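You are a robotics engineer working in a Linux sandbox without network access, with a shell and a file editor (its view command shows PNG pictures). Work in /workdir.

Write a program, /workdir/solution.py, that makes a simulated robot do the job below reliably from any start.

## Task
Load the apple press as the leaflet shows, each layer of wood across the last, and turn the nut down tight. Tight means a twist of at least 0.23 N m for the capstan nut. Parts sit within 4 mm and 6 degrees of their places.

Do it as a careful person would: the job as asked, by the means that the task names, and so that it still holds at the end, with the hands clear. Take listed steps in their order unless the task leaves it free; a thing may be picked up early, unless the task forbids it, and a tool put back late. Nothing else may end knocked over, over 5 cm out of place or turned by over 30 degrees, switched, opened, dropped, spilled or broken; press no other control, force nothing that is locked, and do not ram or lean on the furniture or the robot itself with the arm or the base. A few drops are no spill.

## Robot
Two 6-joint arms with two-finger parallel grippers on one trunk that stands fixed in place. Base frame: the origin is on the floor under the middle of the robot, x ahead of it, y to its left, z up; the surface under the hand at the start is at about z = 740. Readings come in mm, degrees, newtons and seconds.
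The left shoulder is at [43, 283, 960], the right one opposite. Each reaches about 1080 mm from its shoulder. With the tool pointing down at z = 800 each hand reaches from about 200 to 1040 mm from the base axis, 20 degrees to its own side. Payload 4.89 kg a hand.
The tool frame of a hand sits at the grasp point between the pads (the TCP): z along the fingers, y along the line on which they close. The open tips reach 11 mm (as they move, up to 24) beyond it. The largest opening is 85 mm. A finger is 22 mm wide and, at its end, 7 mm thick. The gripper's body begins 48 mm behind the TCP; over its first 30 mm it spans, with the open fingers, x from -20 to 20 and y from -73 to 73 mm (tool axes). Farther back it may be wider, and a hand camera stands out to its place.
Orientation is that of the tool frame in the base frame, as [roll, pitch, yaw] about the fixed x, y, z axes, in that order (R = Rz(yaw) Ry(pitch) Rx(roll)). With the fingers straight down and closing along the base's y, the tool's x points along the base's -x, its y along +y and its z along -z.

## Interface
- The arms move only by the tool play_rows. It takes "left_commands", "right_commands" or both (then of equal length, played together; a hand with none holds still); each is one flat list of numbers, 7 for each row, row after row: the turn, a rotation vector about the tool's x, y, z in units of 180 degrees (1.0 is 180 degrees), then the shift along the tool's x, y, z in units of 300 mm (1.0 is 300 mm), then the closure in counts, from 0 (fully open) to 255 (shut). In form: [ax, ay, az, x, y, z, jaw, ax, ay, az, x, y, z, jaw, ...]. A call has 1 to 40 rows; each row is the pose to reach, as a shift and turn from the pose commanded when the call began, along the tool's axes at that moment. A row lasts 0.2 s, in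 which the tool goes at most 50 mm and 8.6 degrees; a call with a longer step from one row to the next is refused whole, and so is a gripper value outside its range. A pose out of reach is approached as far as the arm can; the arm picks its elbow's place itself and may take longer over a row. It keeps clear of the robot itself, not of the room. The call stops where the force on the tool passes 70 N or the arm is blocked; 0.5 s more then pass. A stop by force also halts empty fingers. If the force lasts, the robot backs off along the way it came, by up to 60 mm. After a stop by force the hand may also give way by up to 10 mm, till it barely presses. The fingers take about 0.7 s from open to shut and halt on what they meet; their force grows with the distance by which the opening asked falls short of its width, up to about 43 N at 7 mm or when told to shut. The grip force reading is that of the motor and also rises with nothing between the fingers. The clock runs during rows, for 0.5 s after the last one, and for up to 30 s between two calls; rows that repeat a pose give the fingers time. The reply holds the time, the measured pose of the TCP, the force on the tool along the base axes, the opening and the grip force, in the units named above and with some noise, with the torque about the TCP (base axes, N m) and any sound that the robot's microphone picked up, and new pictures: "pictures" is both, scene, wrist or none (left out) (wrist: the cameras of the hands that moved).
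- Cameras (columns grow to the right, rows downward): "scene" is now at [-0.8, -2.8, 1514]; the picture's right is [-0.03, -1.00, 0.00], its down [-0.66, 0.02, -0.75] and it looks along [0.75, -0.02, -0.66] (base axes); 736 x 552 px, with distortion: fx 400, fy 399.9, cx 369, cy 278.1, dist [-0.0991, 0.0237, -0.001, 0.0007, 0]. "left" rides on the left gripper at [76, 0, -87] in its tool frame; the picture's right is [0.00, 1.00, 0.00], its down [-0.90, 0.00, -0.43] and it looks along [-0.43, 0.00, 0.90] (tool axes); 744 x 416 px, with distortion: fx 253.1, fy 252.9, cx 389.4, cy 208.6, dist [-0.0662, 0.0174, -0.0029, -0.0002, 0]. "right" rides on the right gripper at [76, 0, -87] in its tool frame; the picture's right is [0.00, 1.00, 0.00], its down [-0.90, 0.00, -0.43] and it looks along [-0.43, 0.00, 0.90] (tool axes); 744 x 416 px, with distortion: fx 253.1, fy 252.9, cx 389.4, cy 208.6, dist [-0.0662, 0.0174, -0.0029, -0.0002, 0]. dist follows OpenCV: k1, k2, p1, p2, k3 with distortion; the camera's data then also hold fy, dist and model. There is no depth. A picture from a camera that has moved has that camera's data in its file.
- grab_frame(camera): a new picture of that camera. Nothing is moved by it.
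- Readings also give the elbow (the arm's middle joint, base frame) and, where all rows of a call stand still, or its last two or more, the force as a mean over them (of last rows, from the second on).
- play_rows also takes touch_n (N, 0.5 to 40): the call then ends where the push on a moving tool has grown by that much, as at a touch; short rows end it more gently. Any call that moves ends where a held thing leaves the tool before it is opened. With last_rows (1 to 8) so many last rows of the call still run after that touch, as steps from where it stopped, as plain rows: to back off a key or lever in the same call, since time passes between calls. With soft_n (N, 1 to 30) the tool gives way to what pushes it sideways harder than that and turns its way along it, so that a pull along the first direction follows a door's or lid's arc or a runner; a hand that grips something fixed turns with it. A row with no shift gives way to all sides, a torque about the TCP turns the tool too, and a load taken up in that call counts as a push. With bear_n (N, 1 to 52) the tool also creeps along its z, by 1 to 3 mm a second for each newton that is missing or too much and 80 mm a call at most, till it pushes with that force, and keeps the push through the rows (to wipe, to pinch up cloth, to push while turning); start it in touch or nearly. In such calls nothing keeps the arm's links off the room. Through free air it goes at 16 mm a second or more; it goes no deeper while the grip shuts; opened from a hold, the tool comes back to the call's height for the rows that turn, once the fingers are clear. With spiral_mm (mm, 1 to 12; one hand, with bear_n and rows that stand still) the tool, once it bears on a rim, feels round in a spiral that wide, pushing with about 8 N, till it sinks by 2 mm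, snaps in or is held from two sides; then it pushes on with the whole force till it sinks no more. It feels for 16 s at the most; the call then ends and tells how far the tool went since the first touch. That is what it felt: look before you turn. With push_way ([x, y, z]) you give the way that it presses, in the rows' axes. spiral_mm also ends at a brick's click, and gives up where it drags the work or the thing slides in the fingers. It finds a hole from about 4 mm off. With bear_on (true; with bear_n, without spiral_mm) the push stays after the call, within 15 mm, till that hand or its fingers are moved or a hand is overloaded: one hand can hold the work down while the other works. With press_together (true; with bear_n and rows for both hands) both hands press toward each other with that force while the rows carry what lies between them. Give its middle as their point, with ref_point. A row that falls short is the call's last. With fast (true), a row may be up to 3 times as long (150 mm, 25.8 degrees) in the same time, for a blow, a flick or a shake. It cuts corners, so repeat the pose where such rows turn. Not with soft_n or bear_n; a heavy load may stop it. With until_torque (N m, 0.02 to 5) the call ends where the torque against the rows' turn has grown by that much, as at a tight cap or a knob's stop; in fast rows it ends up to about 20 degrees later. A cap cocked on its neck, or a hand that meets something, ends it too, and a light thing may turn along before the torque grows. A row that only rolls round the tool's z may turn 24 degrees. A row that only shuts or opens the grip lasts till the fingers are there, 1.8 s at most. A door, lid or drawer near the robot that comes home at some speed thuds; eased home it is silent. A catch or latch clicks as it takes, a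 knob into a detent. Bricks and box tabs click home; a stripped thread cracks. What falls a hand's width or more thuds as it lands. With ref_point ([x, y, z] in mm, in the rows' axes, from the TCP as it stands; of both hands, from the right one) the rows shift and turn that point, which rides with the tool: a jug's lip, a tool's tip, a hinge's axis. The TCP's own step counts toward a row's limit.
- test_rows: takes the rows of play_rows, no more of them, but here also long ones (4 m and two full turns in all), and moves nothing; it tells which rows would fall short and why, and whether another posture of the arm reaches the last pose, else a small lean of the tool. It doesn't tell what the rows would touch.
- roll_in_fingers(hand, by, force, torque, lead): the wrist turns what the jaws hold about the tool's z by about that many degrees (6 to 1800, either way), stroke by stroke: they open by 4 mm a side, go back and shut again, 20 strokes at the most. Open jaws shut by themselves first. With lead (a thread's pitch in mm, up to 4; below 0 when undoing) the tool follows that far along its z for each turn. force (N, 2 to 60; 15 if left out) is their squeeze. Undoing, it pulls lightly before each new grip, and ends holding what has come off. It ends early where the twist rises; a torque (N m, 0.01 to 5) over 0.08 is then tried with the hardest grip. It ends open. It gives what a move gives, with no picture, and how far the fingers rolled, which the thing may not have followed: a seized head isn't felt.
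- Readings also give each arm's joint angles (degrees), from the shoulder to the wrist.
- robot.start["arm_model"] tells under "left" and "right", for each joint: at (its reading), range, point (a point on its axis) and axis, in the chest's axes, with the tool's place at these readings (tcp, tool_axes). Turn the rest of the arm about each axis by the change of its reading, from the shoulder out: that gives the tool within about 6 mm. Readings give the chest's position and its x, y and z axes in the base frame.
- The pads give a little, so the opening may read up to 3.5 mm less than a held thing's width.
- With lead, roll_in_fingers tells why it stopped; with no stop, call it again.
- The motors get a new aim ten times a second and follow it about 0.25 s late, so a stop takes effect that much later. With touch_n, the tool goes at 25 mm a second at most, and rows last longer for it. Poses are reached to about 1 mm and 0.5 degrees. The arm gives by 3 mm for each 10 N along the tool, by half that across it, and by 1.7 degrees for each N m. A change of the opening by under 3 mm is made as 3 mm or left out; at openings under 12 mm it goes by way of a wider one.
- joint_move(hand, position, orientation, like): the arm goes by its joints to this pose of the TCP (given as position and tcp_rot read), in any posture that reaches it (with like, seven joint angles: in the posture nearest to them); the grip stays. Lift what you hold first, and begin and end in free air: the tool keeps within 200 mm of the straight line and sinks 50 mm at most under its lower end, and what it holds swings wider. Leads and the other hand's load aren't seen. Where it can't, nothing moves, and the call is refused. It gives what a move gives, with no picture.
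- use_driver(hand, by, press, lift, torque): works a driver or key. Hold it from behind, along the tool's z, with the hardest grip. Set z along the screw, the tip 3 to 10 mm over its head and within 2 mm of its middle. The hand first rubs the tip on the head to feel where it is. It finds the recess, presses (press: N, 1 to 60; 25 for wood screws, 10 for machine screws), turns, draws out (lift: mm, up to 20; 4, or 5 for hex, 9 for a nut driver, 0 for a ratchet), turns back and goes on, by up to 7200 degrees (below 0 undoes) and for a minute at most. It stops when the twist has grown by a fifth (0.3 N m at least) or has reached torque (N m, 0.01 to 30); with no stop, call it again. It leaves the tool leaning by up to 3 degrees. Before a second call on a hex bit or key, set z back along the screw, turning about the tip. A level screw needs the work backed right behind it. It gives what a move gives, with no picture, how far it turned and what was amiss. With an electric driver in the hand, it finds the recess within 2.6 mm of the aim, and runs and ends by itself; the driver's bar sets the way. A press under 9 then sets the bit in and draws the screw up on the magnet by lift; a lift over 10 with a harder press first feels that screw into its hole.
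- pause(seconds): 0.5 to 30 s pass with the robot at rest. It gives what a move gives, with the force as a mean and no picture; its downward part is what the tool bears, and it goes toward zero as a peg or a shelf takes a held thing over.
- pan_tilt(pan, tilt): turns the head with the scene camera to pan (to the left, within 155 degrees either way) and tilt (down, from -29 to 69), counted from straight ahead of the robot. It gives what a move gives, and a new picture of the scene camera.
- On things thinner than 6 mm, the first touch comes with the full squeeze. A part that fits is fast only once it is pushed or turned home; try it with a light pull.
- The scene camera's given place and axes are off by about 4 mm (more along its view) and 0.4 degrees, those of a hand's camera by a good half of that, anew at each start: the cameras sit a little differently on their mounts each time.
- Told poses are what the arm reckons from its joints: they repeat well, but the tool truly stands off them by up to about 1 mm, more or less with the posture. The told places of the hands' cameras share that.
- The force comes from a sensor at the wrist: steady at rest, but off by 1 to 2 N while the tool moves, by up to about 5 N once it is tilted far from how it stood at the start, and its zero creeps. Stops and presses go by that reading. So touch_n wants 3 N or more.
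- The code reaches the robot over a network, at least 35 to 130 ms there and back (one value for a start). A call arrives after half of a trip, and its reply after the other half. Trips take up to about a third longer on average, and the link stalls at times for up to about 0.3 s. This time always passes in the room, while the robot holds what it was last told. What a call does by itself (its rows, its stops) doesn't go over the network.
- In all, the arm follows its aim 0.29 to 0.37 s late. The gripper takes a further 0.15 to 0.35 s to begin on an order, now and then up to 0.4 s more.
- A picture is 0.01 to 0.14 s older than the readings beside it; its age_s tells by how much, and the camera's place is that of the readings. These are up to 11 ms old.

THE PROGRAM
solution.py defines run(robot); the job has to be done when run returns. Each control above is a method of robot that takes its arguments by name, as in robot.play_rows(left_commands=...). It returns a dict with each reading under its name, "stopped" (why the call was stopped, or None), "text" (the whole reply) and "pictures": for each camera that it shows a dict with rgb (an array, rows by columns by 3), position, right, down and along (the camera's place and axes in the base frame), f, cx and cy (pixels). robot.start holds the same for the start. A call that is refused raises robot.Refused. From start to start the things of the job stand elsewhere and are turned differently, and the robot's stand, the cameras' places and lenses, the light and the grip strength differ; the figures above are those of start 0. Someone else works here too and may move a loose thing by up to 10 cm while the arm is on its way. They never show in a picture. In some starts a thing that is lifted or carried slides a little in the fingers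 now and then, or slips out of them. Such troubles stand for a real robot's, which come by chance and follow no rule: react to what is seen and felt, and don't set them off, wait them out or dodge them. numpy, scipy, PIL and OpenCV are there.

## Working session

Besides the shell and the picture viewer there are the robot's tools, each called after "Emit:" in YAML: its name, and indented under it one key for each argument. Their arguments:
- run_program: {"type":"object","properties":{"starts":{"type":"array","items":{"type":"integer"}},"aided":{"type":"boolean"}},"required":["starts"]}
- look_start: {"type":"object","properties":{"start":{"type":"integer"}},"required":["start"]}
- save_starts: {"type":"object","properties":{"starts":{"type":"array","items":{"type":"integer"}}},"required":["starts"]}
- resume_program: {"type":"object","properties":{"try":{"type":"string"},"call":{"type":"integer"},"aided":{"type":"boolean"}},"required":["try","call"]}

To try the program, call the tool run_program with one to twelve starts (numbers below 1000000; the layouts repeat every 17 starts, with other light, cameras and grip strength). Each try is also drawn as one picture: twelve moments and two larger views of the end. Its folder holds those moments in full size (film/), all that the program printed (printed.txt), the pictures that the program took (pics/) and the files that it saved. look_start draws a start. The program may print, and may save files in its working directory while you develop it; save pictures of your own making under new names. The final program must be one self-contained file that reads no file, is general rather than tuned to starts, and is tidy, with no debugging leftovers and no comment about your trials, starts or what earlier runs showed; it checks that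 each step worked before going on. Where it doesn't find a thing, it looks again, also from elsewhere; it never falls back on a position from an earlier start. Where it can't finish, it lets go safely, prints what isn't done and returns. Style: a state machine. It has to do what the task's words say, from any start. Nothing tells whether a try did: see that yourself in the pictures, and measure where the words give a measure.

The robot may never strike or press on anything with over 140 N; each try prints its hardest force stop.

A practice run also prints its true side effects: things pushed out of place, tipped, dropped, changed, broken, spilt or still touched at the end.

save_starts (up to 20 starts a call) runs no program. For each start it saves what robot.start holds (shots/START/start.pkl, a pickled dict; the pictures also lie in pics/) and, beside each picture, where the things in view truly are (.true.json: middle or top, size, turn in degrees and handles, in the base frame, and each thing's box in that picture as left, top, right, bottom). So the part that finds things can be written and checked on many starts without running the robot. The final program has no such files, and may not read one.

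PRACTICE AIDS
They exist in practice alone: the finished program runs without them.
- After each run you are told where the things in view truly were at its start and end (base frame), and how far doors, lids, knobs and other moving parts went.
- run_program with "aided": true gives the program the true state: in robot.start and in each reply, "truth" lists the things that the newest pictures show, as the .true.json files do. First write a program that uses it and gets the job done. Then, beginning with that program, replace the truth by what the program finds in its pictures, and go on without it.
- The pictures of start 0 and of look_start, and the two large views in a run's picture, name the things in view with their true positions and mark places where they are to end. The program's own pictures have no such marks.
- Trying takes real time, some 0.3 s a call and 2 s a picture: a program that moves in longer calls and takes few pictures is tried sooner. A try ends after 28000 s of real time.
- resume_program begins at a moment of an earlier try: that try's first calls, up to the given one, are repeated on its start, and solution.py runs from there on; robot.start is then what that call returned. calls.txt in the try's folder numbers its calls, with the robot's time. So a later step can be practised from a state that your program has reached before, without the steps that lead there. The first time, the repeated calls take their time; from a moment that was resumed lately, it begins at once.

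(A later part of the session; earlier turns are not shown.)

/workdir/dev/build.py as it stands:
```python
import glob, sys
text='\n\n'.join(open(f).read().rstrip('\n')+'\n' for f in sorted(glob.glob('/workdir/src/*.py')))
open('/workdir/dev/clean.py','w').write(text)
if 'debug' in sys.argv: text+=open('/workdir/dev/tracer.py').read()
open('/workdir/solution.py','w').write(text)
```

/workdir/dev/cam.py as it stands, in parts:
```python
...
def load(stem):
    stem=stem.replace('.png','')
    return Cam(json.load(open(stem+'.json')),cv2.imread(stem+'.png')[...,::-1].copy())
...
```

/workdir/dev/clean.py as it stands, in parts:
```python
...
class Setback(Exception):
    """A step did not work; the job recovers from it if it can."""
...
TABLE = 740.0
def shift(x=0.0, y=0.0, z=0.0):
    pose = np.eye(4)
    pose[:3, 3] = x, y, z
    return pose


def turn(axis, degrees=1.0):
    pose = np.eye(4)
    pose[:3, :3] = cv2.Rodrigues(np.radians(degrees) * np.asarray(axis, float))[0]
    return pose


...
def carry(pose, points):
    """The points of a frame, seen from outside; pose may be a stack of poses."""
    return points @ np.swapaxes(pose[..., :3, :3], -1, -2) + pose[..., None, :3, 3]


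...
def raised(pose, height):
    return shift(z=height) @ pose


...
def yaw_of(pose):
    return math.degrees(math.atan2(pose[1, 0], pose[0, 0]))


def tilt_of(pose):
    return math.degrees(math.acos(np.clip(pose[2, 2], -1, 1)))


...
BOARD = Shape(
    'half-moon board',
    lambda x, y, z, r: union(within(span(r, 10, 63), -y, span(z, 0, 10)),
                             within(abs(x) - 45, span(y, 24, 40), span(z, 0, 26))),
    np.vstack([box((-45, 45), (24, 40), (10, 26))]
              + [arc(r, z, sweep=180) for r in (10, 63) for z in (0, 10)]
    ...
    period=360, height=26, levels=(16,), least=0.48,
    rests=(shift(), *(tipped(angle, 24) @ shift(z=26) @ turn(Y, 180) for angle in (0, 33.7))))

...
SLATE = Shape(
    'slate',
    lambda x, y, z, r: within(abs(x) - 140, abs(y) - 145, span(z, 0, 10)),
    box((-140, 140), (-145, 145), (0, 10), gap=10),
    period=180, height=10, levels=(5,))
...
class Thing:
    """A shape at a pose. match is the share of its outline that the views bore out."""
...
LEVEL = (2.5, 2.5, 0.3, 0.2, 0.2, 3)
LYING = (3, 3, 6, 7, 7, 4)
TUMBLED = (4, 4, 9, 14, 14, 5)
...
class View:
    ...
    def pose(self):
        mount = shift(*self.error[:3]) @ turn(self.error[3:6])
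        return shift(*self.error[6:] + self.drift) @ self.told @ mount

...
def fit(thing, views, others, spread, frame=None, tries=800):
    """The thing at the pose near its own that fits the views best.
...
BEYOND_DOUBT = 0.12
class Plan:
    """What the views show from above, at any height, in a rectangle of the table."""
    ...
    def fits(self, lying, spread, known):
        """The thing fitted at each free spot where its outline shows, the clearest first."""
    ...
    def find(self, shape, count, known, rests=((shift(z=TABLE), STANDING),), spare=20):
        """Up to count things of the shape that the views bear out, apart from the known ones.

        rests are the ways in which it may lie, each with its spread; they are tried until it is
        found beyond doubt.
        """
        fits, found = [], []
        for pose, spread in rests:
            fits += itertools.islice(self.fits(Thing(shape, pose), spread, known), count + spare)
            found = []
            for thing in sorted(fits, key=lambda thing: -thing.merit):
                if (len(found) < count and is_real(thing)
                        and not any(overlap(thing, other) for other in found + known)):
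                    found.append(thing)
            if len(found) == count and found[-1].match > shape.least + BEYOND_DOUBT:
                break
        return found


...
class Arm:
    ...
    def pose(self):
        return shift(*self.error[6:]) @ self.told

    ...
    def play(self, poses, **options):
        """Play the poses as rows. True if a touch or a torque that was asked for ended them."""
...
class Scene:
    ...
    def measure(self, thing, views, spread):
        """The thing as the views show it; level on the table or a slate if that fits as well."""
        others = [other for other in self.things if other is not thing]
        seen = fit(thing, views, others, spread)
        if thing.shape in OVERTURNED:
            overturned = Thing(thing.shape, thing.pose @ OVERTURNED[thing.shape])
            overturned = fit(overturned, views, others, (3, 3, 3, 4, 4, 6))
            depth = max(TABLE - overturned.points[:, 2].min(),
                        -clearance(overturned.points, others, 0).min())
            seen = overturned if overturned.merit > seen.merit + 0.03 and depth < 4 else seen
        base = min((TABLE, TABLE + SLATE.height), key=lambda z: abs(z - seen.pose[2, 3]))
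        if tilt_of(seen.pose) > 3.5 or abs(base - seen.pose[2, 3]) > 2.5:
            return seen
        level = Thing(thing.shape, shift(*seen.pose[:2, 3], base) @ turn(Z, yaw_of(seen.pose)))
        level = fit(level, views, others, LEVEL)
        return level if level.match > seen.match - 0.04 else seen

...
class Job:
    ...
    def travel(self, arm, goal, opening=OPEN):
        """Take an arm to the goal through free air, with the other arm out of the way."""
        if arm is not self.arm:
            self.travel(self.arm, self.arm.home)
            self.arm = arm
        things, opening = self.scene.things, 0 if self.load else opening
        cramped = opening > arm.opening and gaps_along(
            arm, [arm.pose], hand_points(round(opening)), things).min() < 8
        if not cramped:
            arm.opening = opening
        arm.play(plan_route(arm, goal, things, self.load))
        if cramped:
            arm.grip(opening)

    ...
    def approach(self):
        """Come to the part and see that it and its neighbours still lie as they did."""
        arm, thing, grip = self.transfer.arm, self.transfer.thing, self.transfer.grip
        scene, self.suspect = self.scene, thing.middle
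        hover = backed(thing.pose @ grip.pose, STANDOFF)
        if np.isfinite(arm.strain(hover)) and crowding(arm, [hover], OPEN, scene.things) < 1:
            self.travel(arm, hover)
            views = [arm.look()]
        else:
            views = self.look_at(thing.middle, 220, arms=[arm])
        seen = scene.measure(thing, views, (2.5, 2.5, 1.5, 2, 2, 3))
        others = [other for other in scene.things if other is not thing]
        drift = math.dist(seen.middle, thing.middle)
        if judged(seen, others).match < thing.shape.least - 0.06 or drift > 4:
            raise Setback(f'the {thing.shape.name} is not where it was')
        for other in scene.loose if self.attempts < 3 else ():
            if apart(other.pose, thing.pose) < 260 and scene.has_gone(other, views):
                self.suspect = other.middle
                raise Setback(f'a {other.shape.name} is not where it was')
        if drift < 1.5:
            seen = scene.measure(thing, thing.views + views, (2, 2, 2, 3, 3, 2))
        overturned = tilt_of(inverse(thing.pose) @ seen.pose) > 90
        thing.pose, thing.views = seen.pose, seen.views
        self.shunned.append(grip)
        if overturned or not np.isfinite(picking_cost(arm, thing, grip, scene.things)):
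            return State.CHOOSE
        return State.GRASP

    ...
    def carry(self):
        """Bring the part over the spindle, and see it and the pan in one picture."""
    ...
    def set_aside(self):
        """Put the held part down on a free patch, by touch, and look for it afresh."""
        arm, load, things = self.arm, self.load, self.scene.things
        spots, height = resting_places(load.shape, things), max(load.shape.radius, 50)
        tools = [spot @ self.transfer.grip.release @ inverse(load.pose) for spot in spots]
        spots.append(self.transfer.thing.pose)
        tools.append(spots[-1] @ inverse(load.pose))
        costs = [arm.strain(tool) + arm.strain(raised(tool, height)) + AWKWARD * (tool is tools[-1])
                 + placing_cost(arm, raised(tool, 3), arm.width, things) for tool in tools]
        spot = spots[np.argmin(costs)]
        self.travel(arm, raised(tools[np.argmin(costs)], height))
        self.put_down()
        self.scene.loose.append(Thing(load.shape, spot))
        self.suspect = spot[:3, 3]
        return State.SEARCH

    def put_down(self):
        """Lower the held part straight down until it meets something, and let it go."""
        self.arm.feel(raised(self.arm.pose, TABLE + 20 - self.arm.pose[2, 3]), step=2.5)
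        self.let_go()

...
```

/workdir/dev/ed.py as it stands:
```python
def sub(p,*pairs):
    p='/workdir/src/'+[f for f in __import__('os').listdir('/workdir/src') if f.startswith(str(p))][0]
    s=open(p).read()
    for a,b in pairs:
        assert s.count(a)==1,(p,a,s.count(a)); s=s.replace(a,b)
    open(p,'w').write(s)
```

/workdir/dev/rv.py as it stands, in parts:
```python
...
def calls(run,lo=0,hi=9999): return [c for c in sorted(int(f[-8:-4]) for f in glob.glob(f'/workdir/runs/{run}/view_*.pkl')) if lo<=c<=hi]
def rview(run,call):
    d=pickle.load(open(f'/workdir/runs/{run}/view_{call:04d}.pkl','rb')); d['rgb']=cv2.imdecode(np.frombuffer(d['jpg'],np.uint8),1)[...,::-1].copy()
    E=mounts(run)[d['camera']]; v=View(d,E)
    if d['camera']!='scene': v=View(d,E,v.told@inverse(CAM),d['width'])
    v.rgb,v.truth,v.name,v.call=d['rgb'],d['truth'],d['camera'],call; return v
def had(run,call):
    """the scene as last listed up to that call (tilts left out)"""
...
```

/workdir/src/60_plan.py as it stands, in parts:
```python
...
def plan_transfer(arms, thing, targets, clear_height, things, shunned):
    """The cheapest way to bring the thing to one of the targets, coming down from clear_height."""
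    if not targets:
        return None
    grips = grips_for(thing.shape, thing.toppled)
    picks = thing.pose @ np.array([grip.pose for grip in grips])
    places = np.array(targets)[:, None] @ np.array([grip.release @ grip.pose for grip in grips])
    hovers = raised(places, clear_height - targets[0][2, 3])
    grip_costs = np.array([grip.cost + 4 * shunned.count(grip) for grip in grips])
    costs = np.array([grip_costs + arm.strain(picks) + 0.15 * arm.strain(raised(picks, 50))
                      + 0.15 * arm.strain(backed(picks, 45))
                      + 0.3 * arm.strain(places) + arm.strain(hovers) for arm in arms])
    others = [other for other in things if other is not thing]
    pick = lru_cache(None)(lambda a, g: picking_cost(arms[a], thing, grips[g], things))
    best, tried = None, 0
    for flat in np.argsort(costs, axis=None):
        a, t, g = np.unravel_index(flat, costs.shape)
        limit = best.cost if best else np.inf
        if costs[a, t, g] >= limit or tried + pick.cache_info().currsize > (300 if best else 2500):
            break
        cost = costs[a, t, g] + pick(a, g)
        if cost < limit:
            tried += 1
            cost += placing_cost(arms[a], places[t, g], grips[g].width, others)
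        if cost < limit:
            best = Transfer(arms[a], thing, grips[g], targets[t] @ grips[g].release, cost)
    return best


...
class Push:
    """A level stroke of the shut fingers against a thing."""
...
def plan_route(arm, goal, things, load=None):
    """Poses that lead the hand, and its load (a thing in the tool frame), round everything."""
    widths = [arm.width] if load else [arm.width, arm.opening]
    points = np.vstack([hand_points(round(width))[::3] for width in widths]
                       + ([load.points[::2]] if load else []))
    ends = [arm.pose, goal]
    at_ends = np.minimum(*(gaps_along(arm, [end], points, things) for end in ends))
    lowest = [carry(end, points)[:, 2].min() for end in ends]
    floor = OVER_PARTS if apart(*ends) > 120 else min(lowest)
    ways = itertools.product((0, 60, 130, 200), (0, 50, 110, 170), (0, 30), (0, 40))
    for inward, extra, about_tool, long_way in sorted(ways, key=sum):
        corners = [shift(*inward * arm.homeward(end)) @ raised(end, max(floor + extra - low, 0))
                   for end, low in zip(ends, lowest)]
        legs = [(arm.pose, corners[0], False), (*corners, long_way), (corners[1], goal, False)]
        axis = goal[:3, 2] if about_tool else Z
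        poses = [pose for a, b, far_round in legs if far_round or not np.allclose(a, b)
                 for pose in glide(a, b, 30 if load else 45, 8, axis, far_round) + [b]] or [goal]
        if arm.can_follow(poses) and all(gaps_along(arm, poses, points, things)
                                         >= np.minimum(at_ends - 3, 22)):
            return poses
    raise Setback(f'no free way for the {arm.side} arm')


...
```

```bash
cd /workdir && awk '/== CHOOSE/{n++} n<9' runs/024_start45/log.txt | grep -v "have \(nut\|beam\|block\|washer\|slate\|rails\|leaflet\|cloth\|bag\|cage\|spout\|pan\)\|fit\[refit\] \(nut\|beam\|block\|washer\|cage\)\|follow_press\|mounts" | cut -c1-215
```

```text
== SEARCH at call 143
  #144 t322 play 3  l [564.3, 279.8, 1005.4] [-179.9, -11.6, -80.1] w84.7 F[-0.3, 0.3, 0.1] T[-0.05, -0.06, 0.0]
  #145 t0 grab  {'camera': 'left'}
  #146 t326 play 16  l [530.9, 328.6, 994.4] [-165.0, 0.0, -179.9] w84.7 F[-0.1, 0.1, 0.4] T[-0.03, -0.02, -0.01]
  #147 t0 grab  {'camera': 'left'}
  #148 t330 play 14  l [631.1, 293.3, 994.4] [-164.7, 0.2, 80.1] w84.7 F[-0.1, 1.5, 0.1] T[-0.22, -0.03, 0.07]
  #149 t0 grab  {'camera': 'left'}
  #150 t334 play 16  l [399.8, 560.4, 1149.0] [180.0, 0.2, 179.9] w84.7 F[-0.3, 0.5, 0.0] T[-0.09, -0.06, 0.0]
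  #151 t337 play 15  r [663.6, -55.3, 995.5] [179.9, -12.2, -120.2] w85.1 F[-0.1, -1.2, 0.0] T[0.15, -0.03, -0.02]
  #152 t0 grab  {'camera': 'right'}
    fit[refit] half-moon board n2 m0.70 moved [-0.3, -0.4, 0.3] [652.1, -74.2, 846.4] yaw 85.1 tilt 0.7 | ERR [0.6, 0.7, 0.2] dyaw 0.1 true tilt 0
   have half-moon board m0.00 [652.1, -73.6, 845.5] yaw 85.2 tilt 0.9 | ERR [0.9, 1.1, -0.0] dyaw 0.2 true tilt 0
   have half-moon board m0.66 [672.6, 452.0, 771.0] yaw 24.0 tilt 174.6 | ERR [4.4, 2.0, 4.3] dyaw 8.0 true tilt 180
   cpu 4 s
== CHOOSE at call 152
   plan half-moon board left cost 3.8 place None grip at [16.0, 31.0, -9.6] lean 180 askew 0 open 80
== APPROACH at call 152
  #153 t347 play 15  r [401.4, -561.3, 1149.4] [179.9, 0.2, 180.0] w85.1 F[-0.3, -0.6, -0.1] T[0.08, -0.03, -0.01]
  #154 t351 play 13  l [693.1, 424.1, 865.4] [178.5, 5.3, -155.8] w84.7 F[-0.4, 0.5, 0.3] T[-0.07, -0.06, 0.0]
  #155 t0 grab  {'camera': 'left'}
    fit[measure] half-moon board n1 m0.45 moved [-0.1, 2.1, -1.2] [672.0, 453.8, 770.0] yaw 25.0 tilt 174.3 | ERR [4.4, 4.2, 3.1] dyaw 9.0 true tilt 180
    fit[measure] half-moon board n1 m0.40 moved [-2.7, 0.9, -7.1] [674.0, 453.6, 751.9] yaw -163.9 tilt 3.8 | ERR [-0.1, 1.8, 13.5] dyaw -179.9 true tilt 180
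** SETBACK the half-moon board is not where it was
== RECOVER at call 155
== SEARCH at call 155
  #156 t353 play 6  l [696.3, 432.2, 1005.7] [-179.8, -11.8, -160.2] w84.7 F[-0.3, 1.0, 0.0] T[-0.17, -0.05, 0.04]
  #157 t0 grab  {'camera': 'left'}
  #158 t357 play 16  l [754.3, 426.6, 994.4] [164.8, 0.1, -59.8] w84.7 F[-0.1, 1.4, 0.5] T[-0.22, -0.05, 0.06]
  #159 t0 grab  {'camera': 'left'}
  #160 t360 play 9  l [669.3, 345.3, 989.8] [-179.9, 12.1, -100.4] w84.7 F[0.1, 0.8, -0.2] T[-0.1, 0.01, 0.01]
  #161 t0 grab  {'camera': 'left'}
  #162 t363 play 13  l [400.1, 558.9, 1150.3] [-179.9, 0.0, -179.9] w84.7 F[-0.5, 0.6, 0.0] T[-0.08, -0.07, -0.01]
  #163 t367 play 15  r [661.3, -53.3, 996.1] [-180.0, -12.0, -120.0] w85.1 F[0.4, -1.5, 0.0] T[0.19, 0.03, -0.04]
  #164 t0 grab  {'camera': 'right'}
    fit[refit] half-moon board n3 m0.58 moved [-3.3, -1.4, -7.0] [672.9, 453.2, 761.9] yaw 16.9 tilt 176.4 | ERR [0.6, 0.5, -2.3] dyaw 0.9 true tilt 180
    fit[refit] half-moon board n1 m0.73 moved [-0.3, -0.5, -0.1] [652.0, -74.4, 845.8] yaw 85.1 tilt 0.2 | ERR [0.6, 0.3, -0.1] dyaw 0.1 true tilt 0
   have half-moon board m0.00 [652.1, -73.9, 845.5] yaw 85.2 tilt 0.9 | ERR [1.0, 0.8, -0.0] dyaw 0.2 true tilt 0
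   have half-moon board m0.57 [672.9, 453.2, 761.9] yaw 16.9 tilt 176.4 | ERR [0.6, 0.5, -2.3] dyaw 0.9 true tilt 180
== CHOOSE at call 164
   plan half-moon board left cost 4.2 place None grip at [16.0, 31.0, -9.6] lean 180 askew 0 open 80
== APPROACH at call 164
  #165 t373 play 15  r [402.4, -560.6, 1151.8] [-180.0, 0.0, -179.8] w85.1 F[0.2, 0.2, 0.4] T[-0.03, 0.03, -0.01]
  #166 t376 play 13  l [692.8, 432.8, 857.9] [-176.8, 1.5, -162.8] w84.7 F[-0.5, 0.9, 0.3] T[-0.14, -0.07, -0.02]
  #167 t0 grab  {'camera': 'left'}
    fit[measure] half-moon board n1 m0.69 moved [-0.1, 0.3, 0.3] [673.2, 453.3, 762.8] yaw 16.5 tilt 177.8 | ERR [0.5, 0.8, -2.2] dyaw 0.5 true tilt 180
    fit[measure] half-moon board n1 m0.43 moved [0.2, -0.3, 0.8] [673.3, 453.1, 754.1] yaw -163.4 tilt 0.7 | ERR [0.2, 0.9, 14.2] dyaw -179.4 true tilt 180
    fit[measure] half-moon board n4 m0.59 moved [-0.3, 0.2, 0.5] [673.0, 453.2, 763.0] yaw 16.5 tilt 177.9 | ERR [0.3, 0.7, -2.0] dyaw 0.5 true tilt 180
    fit[measure] half-moon board n4 m0.41 moved [0.1, -0.3, 0.5] [673.3, 453.1, 753.8] yaw -163.4 tilt 0.9 | ERR [0.0, 0.9, 13.9] dyaw -179.4 true tilt 180
== GRASP at call 167
  #168 t378 play 2  l [695.3, 429.4, 818.9] [-178.1, 0.9, -163.5] w79.5 F[-0.5, 0.8, 0.4] T[-0.13, -0.09, -0.01]
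  #169 t379 play 3  l [695.4, 429.5, 818.8] [-178.1, 0.9, -163.5] w79.9 F[-0.19, 0.6, 0.19] T[-0.1, -0.02, -0.01]
  #170 t381 play 9 {'touch_n': 5.0} l [697.2, 428.6, 773.7] [-178.5, 1.5, -163.5] w79.5 F[-0.7, 0.7, 0.4] T[-0.11, -0.1, 0.0]
  #171 t383 play 3  l [696.9, 428.5, 774.0] [-178.5, 1.5, -163.5] w62.5 F[-0.91, 0.72, 0.46] T[-0.1, -0.15, 0.0]
  #172 t386 play 10 {'touch_n': 15} l [696.4, 428.3, 822.0] [-178.5, 1.5, -163.5] w62.5 F[-0.7, 0.4, -0.4] T[-0.07, -0.13, -0.02]
== SET_ASIDE at call 172
  #173 t392 play 25  l [627.2, 127.5, 855.9] [-155.0, 0.5, 90.2] w62.5 F[0.6, 1.9, -0.1] T[-0.27, 0.04, 0.15]
  #174 t399 play 39 {'touch_n': 5.0} l [626.8, 127.4, 783.9] [-155.0, 0.6, 90.1] w62.5 F[0.4, 1.8, 1.3] T[-0.24, 0.05, 0.15] !! stopped in row 32 (left hand): the force on the tool changed by as much as was asked; t
  #175 t400 play 3  l [626.8, 127.4, 783.9] [-155.0, 0.6, 90.2] w67.7 F[0.66, 1.88, 0.57] T[-0.25, 0.02, 0.14]
  #176 t403 play 7  l [640.2, 127.8, 812.3] [-155.0, 0.6, 90.2] w67.3 F[0.2, 2.1, -0.2] T[-0.3, 0.03, 0.13]
  #177 t405 play 7  l [640.1, 127.9, 897.8] [-155.0, 0.6, 90.2] w67.3 F[0.8, 1.9, -0.1] T[-0.27, 0.09, 0.12]
== SEARCH at call 177
  #178 t407 play 7  l [640.3, 130.5, 1005.7] [179.7, -12.1, 79.8] w85.1 F[-0.4, 0.9, -0.2] T[-0.11, -0.07, -0.04]
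  #179 t0 grab  {'camera': 'left'}
  #180 t411 play 16  l [605.2, 83.6, 994.8] [165.0, -0.1, 179.9] w85.1 F[-0.1, 1.3, 0.0] T[-0.17, -0.02, 0.0]
  #181 t0 grab  {'camera': 'left'}
  #182 t415 play 14  l [708.4, 118.5, 994.1] [164.9, 0.2, -79.9] w85.1 F[-0.1, 1.6, 0.1] T[-0.24, -0.04, 0.08]
  #183 t0 grab  {'camera': 'left'}
  #184 t417 play 7  l [661.1, -21.2, 988.4] [-179.9, -24.0, -100.0] w85.1 F[0.3, 0.9, 0.2] T[-0.13, 0.05, -0.01]
  #185 t0 grab  {'camera': 'left'}
    fit[refit] half-moon board n3 m0.32 moved [7.1, -3.1, 4.7] [650.8, 142.8, 758.1] yaw 92.3 tilt 10.0 | ERR [-2.0, -2.7, 2.2] dyaw -176.7 true tilt 148
    fit[refit] half-moon board n3 m0.67 moved [0.0, -0.5, 0.4] [651.7, -74.4, 846.3] yaw 85.3 tilt 0.1 | ERR [0.3, 0.2, 0.3] dyaw 0.3 true tilt 0
   have half-moon board m0.00 [651.5, -74.0, 845.5] yaw 85.2 tilt 0.9 | ERR [0.3, 0.7, -0.0] dyaw 0.2 true tilt 0
   have half-moon board m0.63 [653.8, 143.2, 759.5] yaw -90.9 tilt 158.7 | ERR [-0.3, 0.8, -6.2] dyaw 0.1 true tilt 148
   cpu 5 s
== CHOOSE at call 185
   plan half-moon board left cost 14.1 place None grip at [-5.0, 72.4, 1.6] lean 98 askew 8 open 26
== APPROACH at call 185
** SETBACK no free way for the left arm
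== RECOVER at call 185
== SEARCH at call 185
  #186 t424 play 6  l [621.4, 156.9, 1004.2] [-180.0, -12.1, -79.8] w85.1 F[-0.1, 0.6, -0.2] T[-0.11, -0.03, 0.0]
  #187 t0 grab  {'camera': 'left'}
  #188 t428 play 16  l [587.2, 203.7, 995.3] [-165.1, 0.0, 179.8] w85.1 F[0.0, 0.3, 0.1] T[-0.06, 0.0, 0.01]
  #189 t0 grab  {'camera': 'left'}
  #190 t432 play 14  l [688.4, 168.7, 994.3] [-164.9, 0.3, 80.1] w85.1 F[0.0, 1.8, -0.2] T[-0.26, -0.01, 0.07]
  #191 t0 grab  {'camera': 'left'}
  #192 t436 play 16  l [400.4, 560.3, 1150.5] [179.9, 0.2, 179.8] w85.1 F[-0.2, 0.8, 0.0] T[-0.12, -0.04, 0.0]
  #193 t440 play 15  r [662.3, -54.3, 995.6] [179.9, -12.3, -120.1] w85.1 F[0.0, -1.4, 0.1] T[0.19, -0.01, -0.03]
  #194 t0 grab  {'camera': 'right'}
    fit[refit] half-moon board n3 m0.62 moved [0.2, -0.7, -0.1] [654.0, 142.6, 759.2] yaw -91.0 tilt 158.2 | ERR [-0.1, 0.2, -6.2] dyaw 0.0 true tilt 148
    fit[refit] half-moon board n3 m0.68 moved [-0.3, -0.4, 0.2] [652.1, -74.3, 846.2] yaw 85.1 tilt 0.7 | ERR [0.7, 0.5, 0.1] dyaw 0.1 true tilt 0
   have half-moon board m0.00 [652.2, -73.8, 845.5] yaw 85.2 tilt 0.9 | ERR [1.0, 0.9, -0.0] dyaw 0.2 true tilt 0
   have half-moon board m0.62 [654.0, 142.6, 759.2] yaw -91.0 tilt 158.2 | ERR [-0.1, 0.2, -6.2] dyaw 0.0 true tilt 148
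== CHOOSE at call 194
   plan half-moon board left cost 14.1 place None grip at [-0.0, 70.6, 1.6] lean 98 askew 8 open 26
== APPROACH at call 194
  #195 t446 play 15  r [401.2, -561.4, 1149.0] [179.8, 0.0, -179.7] w85.1 F[0.1, -0.4, 0.3] T[0.05, 0.03, -0.02]
  #196 t451 play 23  l [514.1, 146.0, 825.7] [119.9, 0.6, 89.2] w85.1 F[-1.3, -0.3, 0.2] T[0.03, 0.0, -0.02]
  #197 t0 grab  {'camera': 'left'}
    fit[measure] half-moon board n1 m0.40 moved [2.2, -0.9, 3.5] [656.1, 142.6, 763.2] yaw -89.5 tilt 159.2 | ERR [2.1, -0.8, -2.8] dyaw 1.5 true tilt 148
    fit[measure] half-moon board n1 m0.60 moved [3.3, -0.7, 4.0] [650.5, 141.2, 751.4] yaw 88.0 tilt 29.2 | ERR [9.4, -0.4, 13.1] dyaw 179.0 true tilt 148
** SETBACK the half-moon board is not where it was
== RECOVER at call 197
== SEARCH at call 197
  #198 t454 play 12  l [621.4, 130.9, 1005.1] [-179.8, -11.7, 79.7] w85.1 F[-0.7, 1.0, 0.1] T[-0.14, -0.1, -0.03]
  #199 t0 grab  {'camera': 'left'}
  #200 t458 play 16  l [587.2, 82.9, 994.7] [164.8, 0.1, -179.7] w85.1 F[-0.4, 1.4, 0.2] T[-0.19, -0.08, -0.01]
  #201 t0 grab  {'camera': 'left'}
  #202 t462 play 14  l [688.7, 116.9, 994.7] [165.1, -0.2, -80.2] w85.1 F[0.0, 1.6, 0.0] T[-0.23, -0.02, 0.07]
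  #203 t0 grab  {'camera': 'left'}
  #204 t464 play 7  l [662.0, -19.9, 987.9] [179.9, -23.7, -99.9] w85.1 F[0.0, 1.0, 0.0] T[-0.16, 0.02, 0.0]
  #205 t0 grab  {'camera': 'left'}
    fit[refit] half-moon board n3 m0.63 moved [-0.4, 0.5, 0.2] [653.5, 142.9, 759.8] yaw -91.1 tilt 158.9 | ERR [-0.5, 0.6, -6.0] dyaw -0.1 true tilt 148
    fit[refit] half-moon board n3 m0.67 moved [0.0, -0.6, 0.2] [651.8, -74.8, 846.2] yaw 85.2 tilt 0.3 | ERR [0.4, -0.1, 0.1] dyaw 0.2 true tilt 0
   have half-moon board m0.00 [651.5, -74.2, 845.5] yaw 85.2 tilt 0.9 | ERR [0.3, 0.5, -0.0] dyaw 0.2 true tilt 0
   have half-moon board m0.64 [653.5, 142.9, 759.8] yaw -91.1 tilt 158.9 | ERR [-0.5, 0.6, -6.0] dyaw -0.1 true tilt 148
== CHOOSE at call 205
   plan half-moon board left cost 14.2 place None grip at [-5.0, 72.4, 1.6] lean 98 askew 8 open 26
== APPROACH at call 205
** SETBACK no free way for the left arm
== RECOVER at call 205
== SEARCH at call 205
  #206 t468 play 6  l [620.3, 156.5, 1003.6] [179.9, -12.3, -79.9] w85.1 F[-0.4, 0.5, -0.1] T[-0.09, -0.08, -0.01]
  #207 t0 grab  {'camera': 'left'}
  #208 t472 play 16  l [587.3, 203.5, 994.9] [-165.1, 0.2, 179.9] w85.1 F[0.0, 0.8, -0.1] T[-0.13, 0.0, -0.01]
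  #209 t0 grab  {'camera': 'left'}
  #210 t476 play 14  l [688.7, 168.5, 994.6] [-164.7, 0.2, 80.0] w85.1 F[-0.3, 1.9, -0.5] T[-0.27, -0.03, 0.06]
  #211 t0 grab  {'camera': 'left'}
  #212 t480 play 16  l [398.3, 559.3, 1149.9] [179.8, 0.0, -179.9] w85.1 F[-0.2, 0.8, 0.1] T[-0.12, -0.04, -0.01]
  #213 t484 play 15  r [665.6, -55.8, 996.1] [-179.8, -12.1, -120.2] w85.1 F[0.2, -1.1, 1.0] T[0.16, 0.0, -0.03]
  #214 t0 grab  {'camera': 'right'}
    fit[refit] half-moon board n3 m0.62 moved [0.4, -0.2, -0.2] [654.0, 142.9, 759.3] yaw -91.0 tilt 158.5 | ERR [-0.1, 0.5, -6.2] dyaw 0.0 true tilt 148
    fit[refit] half-moon board n3 m0.67 moved [-0.3, -0.4, 0.2] [652.0, -74.1, 846.2] yaw 85.2 tilt 0.6 | ERR [0.6, 0.6, 0.1] dyaw 0.2 true tilt 0
   have half-moon board m0.00 [652.1, -73.7, 845.5] yaw 85.2 tilt 0.9 | ERR [0.9, 1.1, -0.0] dyaw 0.2 true tilt 0
   have half-moon board m0.62 [654.0, 142.9, 759.3] yaw -91.0 tilt 158.5 | ERR [-0.1, 0.5, -6.2] dyaw 0.0 true tilt 148
== CHOOSE at call 214
   plan half-moon board left cost 14.3 place None grip at [5.0, 72.4, 1.6] lean 98 askew 8 open 26
== APPROACH at call 214
  #215 t489 play 15  r [399.6, -559.9, 1149.4] [-179.9, 0.3, 180.0] w85.1 F[0.4, 0.0, 0.0] T[0.0, 0.07, -0.01]
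  #216 t494 play 22  l [513.7, 123.1, 826.7] [119.1, -3.3, 100.3] w85.1 F[-1.1, -0.2, 0.4] T[0.02, 0.02, -0.08]
  #217 t0 grab  {'camera': 'left'}
    fit[measure] half-moon board n1 m0.44 moved [-3.2, -0.7, -5.3] [650.8, 142.4, 753.1] yaw -90.7 tilt 156.8 | ERR [-3.3, -0.2, -11.4] dyaw 0.3 true tilt 148
    fit[measure] half-moon board n1 m0.57 moved [3.3, -0.9, 4.5] [650.8, 141.5, 752.2] yaw 87.9 tilt 28.4 | ERR [9.3, -0.2, 13.6] dyaw 178.9 true tilt 148
** SETBACK the half-moon board is not where it was
== RECOVER at call 217
== SEARCH at call 217
  #218 t498 play 13  l [626.1, 129.9, 1005.4] [179.7, -12.2, 99.9] w85.1 F[-0.7, 1.3, -0.4] T[-0.15, -0.09, -0.02]
  #219 t0 grab  {'camera': 'left'}
  #220 t502 play 16  l [609.7, 74.7, 994.4] [165.0, -0.2, -160.1] w85.1 F[0.0, 1.4, -0.3] T[-0.17, -0.01, 0.02]
  #221 t0 grab  {'camera': 'left'}
  #222 t505 play 12  l [689.0, 118.0, 994.9] [164.9, 0.1, -80.0] w85.1 F[-0.1, 1.4, -0.1] T[-0.22, -0.02, 0.07]
  #223 t0 grab  {'camera': 'left'}
  #224 t507 play 5  l [642.8, -20.2, 988.8] [-179.9, -24.1, -79.9] w85.1 F[-0.1, 0.8, -0.2] T[-0.15, 0.0, -0.01]
  #225 t0 grab  {'camera': 'left'}
    fit[refit] half-moon board n3 m0.78 moved [-0.3, -0.0, 5.3] [653.5, 142.8, 758.8] yaw -91.1 tilt 147.6 | ERR [-0.1, 0.4, -0.3] dyaw -0.1 true tilt 148
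    fit[refit] half-moon board n3 m0.69 moved [-0.1, -0.5, -0.3] [651.7, -74.7, 845.7] yaw 85.1 tilt 0.5 | ERR [0.3, 0.1, -0.4] dyaw 0.1 true tilt 0
   have half-moon board m0.00 [651.5, -74.1, 845.5] yaw 85.2 tilt 0.9 | ERR [0.4, 0.6, -0.0] dyaw 0.2 true tilt 0
   have half-moon board m0.78 [653.5, 142.8, 758.8] yaw -91.1 tilt 147.6 | ERR [-0.1, 0.4, -0.3] dyaw -0.1 true tilt 148
== CHOOSE at call 225
   plan half-moon board left cost 1.3 place None grip at [0.0, 70.5, 5.0] lean 90 askew 0 open 26
== APPROACH at call 225
  #226 t511 play 12  l [519.5, 144.6, 837.0] [-122.6, 0.3, -91.2] w85.1 F[-1.4, -0.4, 0.2] T[0.04, -0.04, -0.01]
  #227 t0 grab  {'camera': 'left'}
    fit[measure] half-moon board n1 m0.79 moved [0.7, 0.6, -1.8] [654.3, 143.3, 757.8] yaw -91.3 tilt 149.0 | ERR [0.6, 1.0, -2.1] dyaw -0.3 true tilt 148
    fit[measure] half-moon board n1 m0.60 moved [-1.3, -0.1, -1.3] [646.9, 142.4, 749.2] yaw 88.2 tilt 32.0 | ERR [7.1, 0.2, 12.0] dyaw 179.2 true tilt 148
== GRASP at call 227
  #228 t513 play 2  l [552.5, 144.9, 813.1] [-120.9, 0.4, -91.1] w25.5 F[-1.3, -0.1, 0.2] T[-0.01, 0.0, -0.06]
  #229 t514 play 3  l [552.5, 144.9, 813.0] [-120.9, 0.4, -91.1] w25.5 F[-1.2, -0.17, 0.22] T[0.0, 0.01, -0.06]
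  #230 t517 play 10 {'touch_n': 5.0} l [591.6, 144.5, 790.0] [-120.9, 0.5, -91.6] w25.5 F[-1.4, -0.1, 0.3] T[0.01, 0.0, -0.05]
  #231 t519 play 3  l [591.7, 144.5, 790.1] [-120.9, 0.3, -91.6] w11.1 F[-1.26, -0.2, 0.81] T[-0.07, -0.07, -0.04]
  #232 t521 play 8 {'touch_n': 15} l [591.0, 144.7, 827.7] [-121.0, 0.5, -91.6] w11.1 F[-1.4, -0.1, -0.9] T[0.02, -0.07, -0.06]
== SET_ASIDE at call 232
  #233 t528 play 28  l [595.9, 150.0, 859.4] [164.5, 0.1, 118.8] w11.1 F[-0.6, 0.7, -1.0] T[-0.07, -0.1, -0.07]
  #234 t531 play 12  l [598.2, 152.5, 872.3] [135.2, -0.6, 60.5] w11.1 F[-1.0, -0.8, -0.8] T[0.06, -0.05, 0.06]
  #235 t538 play 40 {'touch_n': 5.0} l [598.3, 152.4, 801.6] [134.9, -0.4, 60.5] w11.1 F[-1.4, -0.5, 0.0] T[-0.01, -0.06, 0.03] !! stopped in row 31 (left hand): the force on the tool changed by as much as was asked
  #236 t540 play 3  l [598.3, 152.4, 801.6] [134.9, -0.4, 60.5] w16.3 F[-1.12, -0.3, -0.02] T[0.01, -0.07, 0.04]
  #237 t542 play 7  l [578.8, 163.3, 824.3] [134.9, -0.4, 60.5] w15.9 F[-1.2, -0.1, -0.2] T[-0.02, -0.1, 0.02]
  #238 t544 play 6  l [578.9, 163.2, 893.5] [134.9, -0.4, 60.5] w15.9 F[-1.0, -0.1, -0.3] T[-0.03, -0.08, 0.0]
== SEARCH at call 238
  #239 t546 play 10  l [632.0, 118.0, 1004.8] [-179.7, -11.9, 59.6] w85.1 F[-0.6, 1.0, -0.4] T[-0.13, -0.08, -0.04]
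  #240 t0 grab  {'camera': 'left'}
  #241 t550 play 16  l [583.7, 85.8, 994.3] [165.2, 0.1, 160.2] w85.1 F[-0.3, 1.1, -0.1] T[-0.14, -0.05, -0.04]
  #242 t0 grab  {'camera': 'left'}
  #243 t554 play 14  l [691.3, 83.0, 994.9] [165.2, 0.1, -100.2] w85.1 F[0.0, 1.4, 0.0] T[-0.21, -0.02, 0.06]
  #244 t0 grab  {'camera': 'left'}
  #245 t556 play 5  l [661.8, -20.2, 987.4] [179.9, -23.7, -99.9] w85.1 F[0.2, 1.1, -0.3] T[-0.19, 0.04, 0.01]
  #246 t0 grab  {'camera': 'left'}
    fit[refit] half-moon board n3 m0.72 moved [-1.1, -0.2, -0.1] [637.6, 129.8, 749.8] yaw 60.6 tilt 0.3 | ERR [0.3, 0.3, -0.1] dyaw -0.4 true tilt 0
    fit[refit] half-moon board n3 m0.71 moved [0.2, -0.5, 0.5] [651.8, -74.6, 846.3] yaw 85.1 tilt 0.5 | ERR [0.5, 0.0, 0.5] dyaw 0.1 true tilt 0
   have half-moon board m0.00 [651.4, -74.1, 845.5] yaw 85.2 tilt 0.9 | ERR [0.3, 0.6, -0.0] dyaw 0.2 true tilt 0
   have half-moon board m0.72 [637.6, 129.8, 749.8] yaw 60.6 tilt 0.3 | ERR [0.3, 0.3, -0.1] dyaw -0.4 true tilt 0
== CHOOSE at call 246
   plan half-moon board left cost 8.3 place 4 grip at [-23.1, 32.0, 38.2] lean 12 askew 0 open 32
== APPROACH at call 246
  #247 t562 play 10  l [590.0, 109.2, 871.5] [179.5, 11.7, -119.4] w85.1 F[-0.6, 1.2, 0.0] T[-0.17, -0.09, -0.03]
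  #248 t0 grab  {'camera': 'left'}
    fit[measure] half-moon board n1 m0.73 moved [-0.1, 0.6, -0.6] [637.6, 130.5, 749.2] yaw 60.5 tilt 0.7 | ERR [0.2, 0.9, -0.6] dyaw -0.5 true tilt 0
    fit[measure] half-moon board n1 m0.75 moved [0.1, 0.8, -0.5] [637.6, 130.4, 759.3] yaw -119.3 tilt 178.7 | ERR [0.2, 1.1, -16.6] dyaw 179.7 true tilt 0
    fit[measure] half-moon board n1 m0.71 moved [-0.3, -0.4, -0.0] [637.4, 130.1, 749.9] yaw 60.6 tilt 0.1 | ERR [-0.1, 0.6, -0.0] dyaw -0.4 true tilt 0
    fit[measure] half-moon board n4 m0.72 moved [-0.1, 0.2, 0.0] [637.5, 130.0, 749.8] yaw 60.5 tilt 0.4 | ERR [0.2, 0.4, -0.1] dyaw -0.5 true tilt 0
    fit[measure] half-moon board n4 m0.76 moved [0.0, 0.1, 0.3] [637.4, 129.8, 760.5] yaw -119.5 tilt 179.1 | ERR [0.2, 0.4, -15.8] dyaw 179.5 true tilt 0
    fit[measure] half-moon board n4 m0.72 moved [0.0, -0.1, -0.0] [637.6, 129.9, 750.0] yaw 60.4 tilt 0.1 | ERR [0.2, 0.4, -0.0] dyaw -0.6 true tilt 0
== GRASP at call 248
  #249 t564 play 2  l [593.5, 117.2, 831.8] [-179.7, 12.2, -119.6] w31.4 F[-0.6, 0.7, 0.3] T[-0.09, -0.09, -0.03]
  #250 t565 play 3  l [593.5, 117.3, 831.8] [-179.7, 12.2, -119.6] w31.4 F[-0.52, 0.79, 0.02] T[-0.06, -0.07, -0.03]
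  #251 t568 play 9 {'touch_n': 5.0} l [597.7, 125.5, 788.1] [179.8, 11.9, -119.7] w31.4 F[-0.6, 1.2, -0.2] T[-0.14, -0.1, -0.05]
  #252 t569 play 3  l [597.9, 125.4, 788.2] [179.8, 12.0, -119.7] w15.9 F[-0.57, 1.03, -0.17] T[-0.13, -0.11, -0.05]
  #253 t572 play 8 {'touch_n': 15} l [597.8, 125.8, 823.4] [179.8, 11.9, -119.7] w15.9 F[-0.4, 0.9, -1.3] T[-0.11, -0.06, -0.05]
== CARRY at call 253
  #254 t578 play 25  l [606.9, 5.4, 1006.1] [179.7, 12.0, 85.0] w15.9 F[-0.5, 0.9, -1.2] T[-0.15, -0.07, 0.0]
  #255 t0 grab  {'camera': 'left'}
    fit[measure_load] half-moon board n1 m0.65 moved [0.4, -1.5, 0.1] [573.8, -16.0, 967.6] yaw -95.2 tilt 1.4 | ERR [0.9, -0.1, 0.0] dyaw -0.2 true tilt 0
    fit[measure_load] half-moon board n1 m0.61 moved [0.8, -0.5, 1.5] [574.6, -14.9, 968.3] yaw -95.1 tilt 3.0 | ERR [1.4, 0.9, 1.6] dyaw -0.1 true tilt 0
    fit[measure_load] half-moon board n1 m0.66 moved [0.4, -1.9, -0.1] [573.8, -16.4, 967.4] yaw -95.3 tilt 1.4 | ERR [1.0, -0.5, -0.1] dyaw -0.3 true tilt 0
  #256 t579 play 2  l [607.0, 5.4, 1006.2] [179.7, 12.0, 85.0] w15.9 F[-0.35, 1.0, -0.9] T[-0.17, -0.05, 0.01]
  #257 t584 play 20 {'touch_n': 5.0} l [686.0, -53.0, 1005.7] [-179.8, 12.9, 85.6] w15.9 F[-0.2, 1.1, -0.8] T[-0.19, -0.03, 0.0]
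  #258 t0 grab  {'camera': 'left'}
    fit[measure_load] half-moon board n1 m0.67 moved [-0.0, -0.3, -0.5] [652.7, -75.4, 967.3] yaw -94.9 tilt 0.6 | ERR [1.0, -0.2, -0.5] dyaw -0.9 true tilt 1
    fit[measure_load] half-moon board n1 m0.67 moved [-0.1, -0.4, -0.7] [652.6, -75.6, 967.2] yaw -94.9 tilt 0.2 | ERR [0.9, -0.3, -0.7] dyaw -0.9 true tilt 1
    fit[measure_load] half-moon board n1 m0.67 moved [-0.1, -0.8, -1.1] [652.6, -76.0, 966.9] yaw -94.8 tilt 0.1 | ERR [1.0, -0.7, -1.1] dyaw -0.8 true tilt 1
== LOWER at call 258
  #259 t585 play 2  l [687.2, -52.2, 1005.8] [-178.9, 13.4, 85.8] w15.9 F[-0.3, 1.2, -1.1] T[-0.2, -0.06, 0.02]
  #260 t587 play 6 {'touch_n': 5.0} l [687.7, -52.9, 980.3] [-179.5, 13.4, 85.7] w15.9 F[-0.4, 0.8, -0.8] T[-0.13, -0.05, 0.01]
  #261 t589 play 6 {'touch_n': 5.0} l [687.9, -53.0, 969.9] [-179.5, 13.4, 85.7] w15.9 F[-0.2, 1.0, -1.1] T[-0.16, -0.04, 0.01]
  #262 t593 play 16 {'touch_n': 5.0} l [687.3, -52.4, 889.9] [-179.0, 13.0, 85.4] w15.9 F[-0.2, 0.9, -0.6] T[-0.13, -0.03, 0.03]
  #263 t595 play 5 {'touch_n': 5.0} l [686.3, -52.3, 884.3] [-179.2, 13.3, 85.8] w15.9 F[-0.9, 0.7, 0.1] T[-0.14, -0.09, 0.03] !! stopped in row 5 (left hand): the force on the tool changed by as much as was asked; 
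== RELEASE at call 263
  #264 t596 play 3  l [686.3, -52.2, 884.4] [-179.2, 13.3, 85.8] w21.1 F[-0.42, 1.01, -0.2] T[-0.16, -0.06, 0.02]
  #265 t598 play 7  l [687.2, -44.3, 915.4] [-179.2, 13.3, 85.8] w21.1 F[-0.2, 0.9, -0.5] T[-0.17, -0.03, 0.0]
  #266 t600 play 5  l [687.4, -44.5, 975.0] [-179.2, 13.3, 85.8] w21.1 F[-0.3, 0.9, -0.3] T[-0.17, -0.05, 0.0]
== CHECK at call 266
  #267 t602 play 4  l [651.9, -75.0, 1028.6] [-180.0, -0.1, 79.8] w85.1 F[-0.2, 1.5, -0.4] T[-0.2, -0.03, -0.02]
  #268 t0 grab  {'camera': 'left'}
    fit[measure] half-moon board n1 m0.74 moved [0.3, 1.2, -0.1] [652.9, -74.9, 846.0] yaw -94.6 tilt 0.4 | ERR [1.3, -0.3, -0.1] dyaw 0.4 true tilt 0
    fit[measure] half-moon board n1 m0.84 moved [0.1, 1.1, -0.1] [652.8, -74.6, 856.0] yaw 85.3 tilt 178.7 | ERR [1.2, -0.5, -16.1] dyaw -179.7 true tilt 0
    fit[refit] half-moon board n1 m0.71 moved [-0.3, -0.1, -0.6] [651.2, -75.5, 844.5] yaw 85.2 tilt 1.8 | ERR [0.2, -0.7, -0.6] dyaw 0.2 true tilt 0
```

```bash
cd /workdir && cat > w/t28.py <<'E'
import sys; sys.path.insert(0,'/workdir/dev')
from rv import *
import rv
for spec in sys.argv[1:]:
    run,lo,hi,k=spec.split(':'); k=int(k); vs=[rview(run,c) for c in calls(run,int(lo),int(hi))]; vs=[v for v in vs if v.name!='scene']
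    t=[t for v in vs for t in v.truth if 'half' in t['name'] and t['tilt']>100][0]; c=np.array(t['centre'])
    known=[t for t in had(run,int(hi)+1) if t.shape is not BOARD]
    plan=Plan(vs,c[:2]-110,c[:2]+110); out=[]
    for z,sp in ((5,TUMBLED),(5,LYING),(5,(3,3,6,2,2,4)),(0,LEVEL),(10,LEVEL)):
        fs=list(itertools.islice(plan.fits(Thing(BOARD,raised(BOARD.rests[k],TABLE+z)),sp,known),8))
        b=max(fs,key=lambda f:f.match); cc=carry(b.pose,np.array([[0,31.5,13.]]))[0]
        out.append(f'{b.match:.2f} e{np.linalg.norm(cc-c):.1f} t{tilt_of(b.pose):.0f}')
    print(spec,t['tilt'],out,flush=True)
E
export OMP_NUM_THREADS=1 OPENBLAS_NUM_THREADS=1; R=024_start45
python3 w/t28.py $R:144:152:1 $R:156:164:1 023_start45:153:185:1 023_start45:198:230:1 $R:178:185:2 $R:186:194:2 $R:198:205:2 $R:206:214:2 $R:218:225:2
```

```text
024_start45:144:152:1 180 ['0.65 e7.0 t174', '0.64 e4.7 t176', '0.64 e3.6 t179', '0.62 e0.3 t180', '0.58 e11.3 t180']
024_start45:156:164:1 180 ['0.56 e2.0 t179', '0.56 e1.9 t179', '0.56 e2.0 t179', '0.55 e0.7 t180', '0.37 e10.6 t180']
023_start45:153:185:1 180 ['0.58 e1.3 t179', '0.58 e1.1 t179', '0.58 e1.2 t179', '0.57 e0.8 t180', '0.43 e10.3 t180']
023_start45:198:230:1 180 ['0.58 e1.8 t180', '0.58 e1.6 t180', '0.58 e1.6 t180', '0.56 e1.0 t180', '0.44 e10.6 t180']
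024_start45:178:185:2 148 ['0.76 e0.3 t148', '0.76 e0.3 t148', '0.76 e0.3 t147', '0.47 e9.6 t146', '0.74 e0.4 t146']
024_start45:186:194:2 148 ['0.71 e1.0 t148', '0.70 e1.0 t148', '0.71 e1.0 t148', '0.48 e9.8 t146', '0.69 e0.8 t146']
024_start45:198:205:2 148 ['0.76 e0.3 t148', '0.75 e0.2 t148', '0.76 e0.3 t148', '0.47 e9.7 t146', '0.73 e0.4 t146']
024_start45:206:214:2 148 ['0.73 e1.3 t148', '0.72 e1.3 t148', '0.72 e1.2 t148', '0.48 e9.8 t146', '0.70 e0.9 t146']
024_start45:218:225:2 148 ['0.77 e0.4 t147', '0.77 e0.4 t147', '0.78 e0.4 t147', '0.46 e9.6 t146', '0.76 e0.3 t146']
```

```bash
cd /workdir && PYTHONPATH=dev python3 - <<'E'
from ed import sub
sub(20,("for angle in (0, 33.7))))","for angle in (0, 32.5))))"))
sub(40,("found[-1].match > shape.least + BEYOND_DOUBT","found[-1].merit > shape.least + BEYOND_DOUBT"))
sub(60,('''        if cost < limit:
            with suppress(Setback):
                plan_route(arms[a], way_in[-1], things)
                best = Push(push.thing, push.start, push.end, cost, arms[a])
    return best
''','''        if cost < limit and plan_route(arms[a], way_in[-1], things):
            best = Push(push.thing, push.start, push.end, cost, arms[a])
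    return best
'''),
('''    """Poses that lead the hand, and its load (a thing in the tool frame), round everything."""''',
'''    """Poses that lead the hand and its load (in the tool frame) round everything, or None."""'''),
('''            return poses
    raise Setback(f'no free way for the {arm.side} arm')
''','''            return poses
    return None
'''))
sub(70,('''        arm.play(plan_route(arm, goal, things, self.load))
''','''        route = plan_route(arm, goal, things, self.load)
        if not route and not self.load:
            arm.play(plan_route(arm, arm.home, things) or [])
            route = plan_route(arm, goal, things)
        if not route:
            raise Setback(f'no free way for the {arm.side} arm')
        arm.play(route)
'''),
('''        scene, self.suspect = self.scene, thing.middle
        hover =''','''        scene, self.suspect = self.scene, thing.middle
        self.shunned.append(grip)
        hover ='''),
('''        thing.pose, thing.views = seen.pose, seen.views
        self.shunned.append(grip)
''','''        thing.pose, thing.views = seen.pose, seen.views
'''),
('''        spot = spots[np.argmin(costs)]
        self.travel(arm, raised(tools[np.argmin(costs)], height))
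        self.put_down()
        self.scene.loose.append(Thing(load.shape, spot))
        self.suspect = spot[:3, 3]
''','''        best = next((k for k in np.argsort(costs)[:6] if np.isfinite(costs[k])
                     and plan_route(arm, raised(tools[k], height), things, load)), -1)
        self.travel(arm, raised(tools[best], height))
        self.put_down()
        self.scene.loose.append(Thing(load.shape, spots[best]))
        self.suspect = spots[best][:3, 3]
'''),
('''        base = min((TABLE, TABLE + SLATE.height), key=lambda z: abs(z - seen.pose[2, 3]))
        if tilt_of(seen.pose) > 3.5 or abs(base - seen.pose[2, 3]) > 2.5:
            return seen
        level = Thing(thing.shape, shift(*seen.pose[:2, 3], base) @ turn(Z, yaw_of(seen.pose)))
        level = fit(level, views, others, LEVEL)
''','''        base = min((TABLE, TABLE + SLATE.height), key=lambda z: abs(z - seen.pose[2, 3]))
        if tilt_of(seen.pose) > 3.5 or abs(base - seen.pose[2, 3]) > 2.5:
            return seen
        level = Thing(thing.shape, shift(*seen.pose[:2, 3], base) @ turn(Z, yaw_of(seen.pose)))
        level = fit(level, views, others, LEVEL)
'''))
E
grep -n "suppress\|plan_route" src/*.py; python3 dev/build.py debug; export OMP_NUM_THREADS=1 OPENBLAS_NUM_THREADS=1; python3 w/t27.py 0 1 2 3 4 5 6 7 8 > w/o1.txt 2>&1 & python3 w/t27.py 9 10 11 12 13 14 15 16 | grep -v "UPRIGHT'\] \[\]"; wait; grep -v "UPRIGHT'\] \[\]" w/o1.txt
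```

```text
src/10_head.py:9:from contextlib import suppress
src/60_plan.py:244:        if cost < limit and plan_route(arms[a], way_in[-1], things):
src/60_plan.py:270:def plan_route(arm, goal, things, load=None):
src/70_job.py:258:        route = plan_route(arm, goal, things, self.load)
src/70_job.py:260:            arm.play(plan_route(arm, arm.home, things) or [])
src/70_job.py:261:            route = plan_route(arm, goal, things)
src/70_job.py:625:                     and plan_route(arm, raised(tools[k], height), things, load)), -1)
src/70_job.py:734:        with suppress(Setback):
src/70_job.py:738:            with suppress(Setback):
9 [1036.  -22.  766.] 37 ['push', 'SETBACK no way is found to take the half-moon board'] [] 0
10 [ 741. -262.  776.] 118 ['half1:l c11 w62', 'half1:l c9 w62', 'half1:l c9 w62', 'push', 'push'] [] 3
10 [1046. -246.  766.] -58 ['push', 'push', 'push', 'SETBACK no way is found to take the half-moon board'] [] 1
12 [584. 242. 749.] -97 ['half2:l c3 w10', 'SETBACK no free way for the left arm'] [] 0
13 [1083.  147.  766.] 113 ['SETBACK no way is found to take the half-moon board'] [] 0
15 [1048.  216.  766.] 124 ['push', 'push', 'SETBACK no way is found to take the half-moon board'] [] 1
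16 [985.  52. 766.] 70 ['push', 'push', 'SETBACK no way is found to take the half-moon board'] [] 1
Counter({'UPRIGHT': 25, 'SETBACK': 6, 'push': 1})
4 [577. 241. 759.] 134 ['half2:l c1 w10', 'UPRIGHT'] ['UNREACH', 'UNREACH'] 0
6 [992.  96. 766.] -47 ['SETBACK no way is found to take the half-moon board'] [] 0
Counter({'UPRIGHT': 35, 'SETBACK': 1})
```

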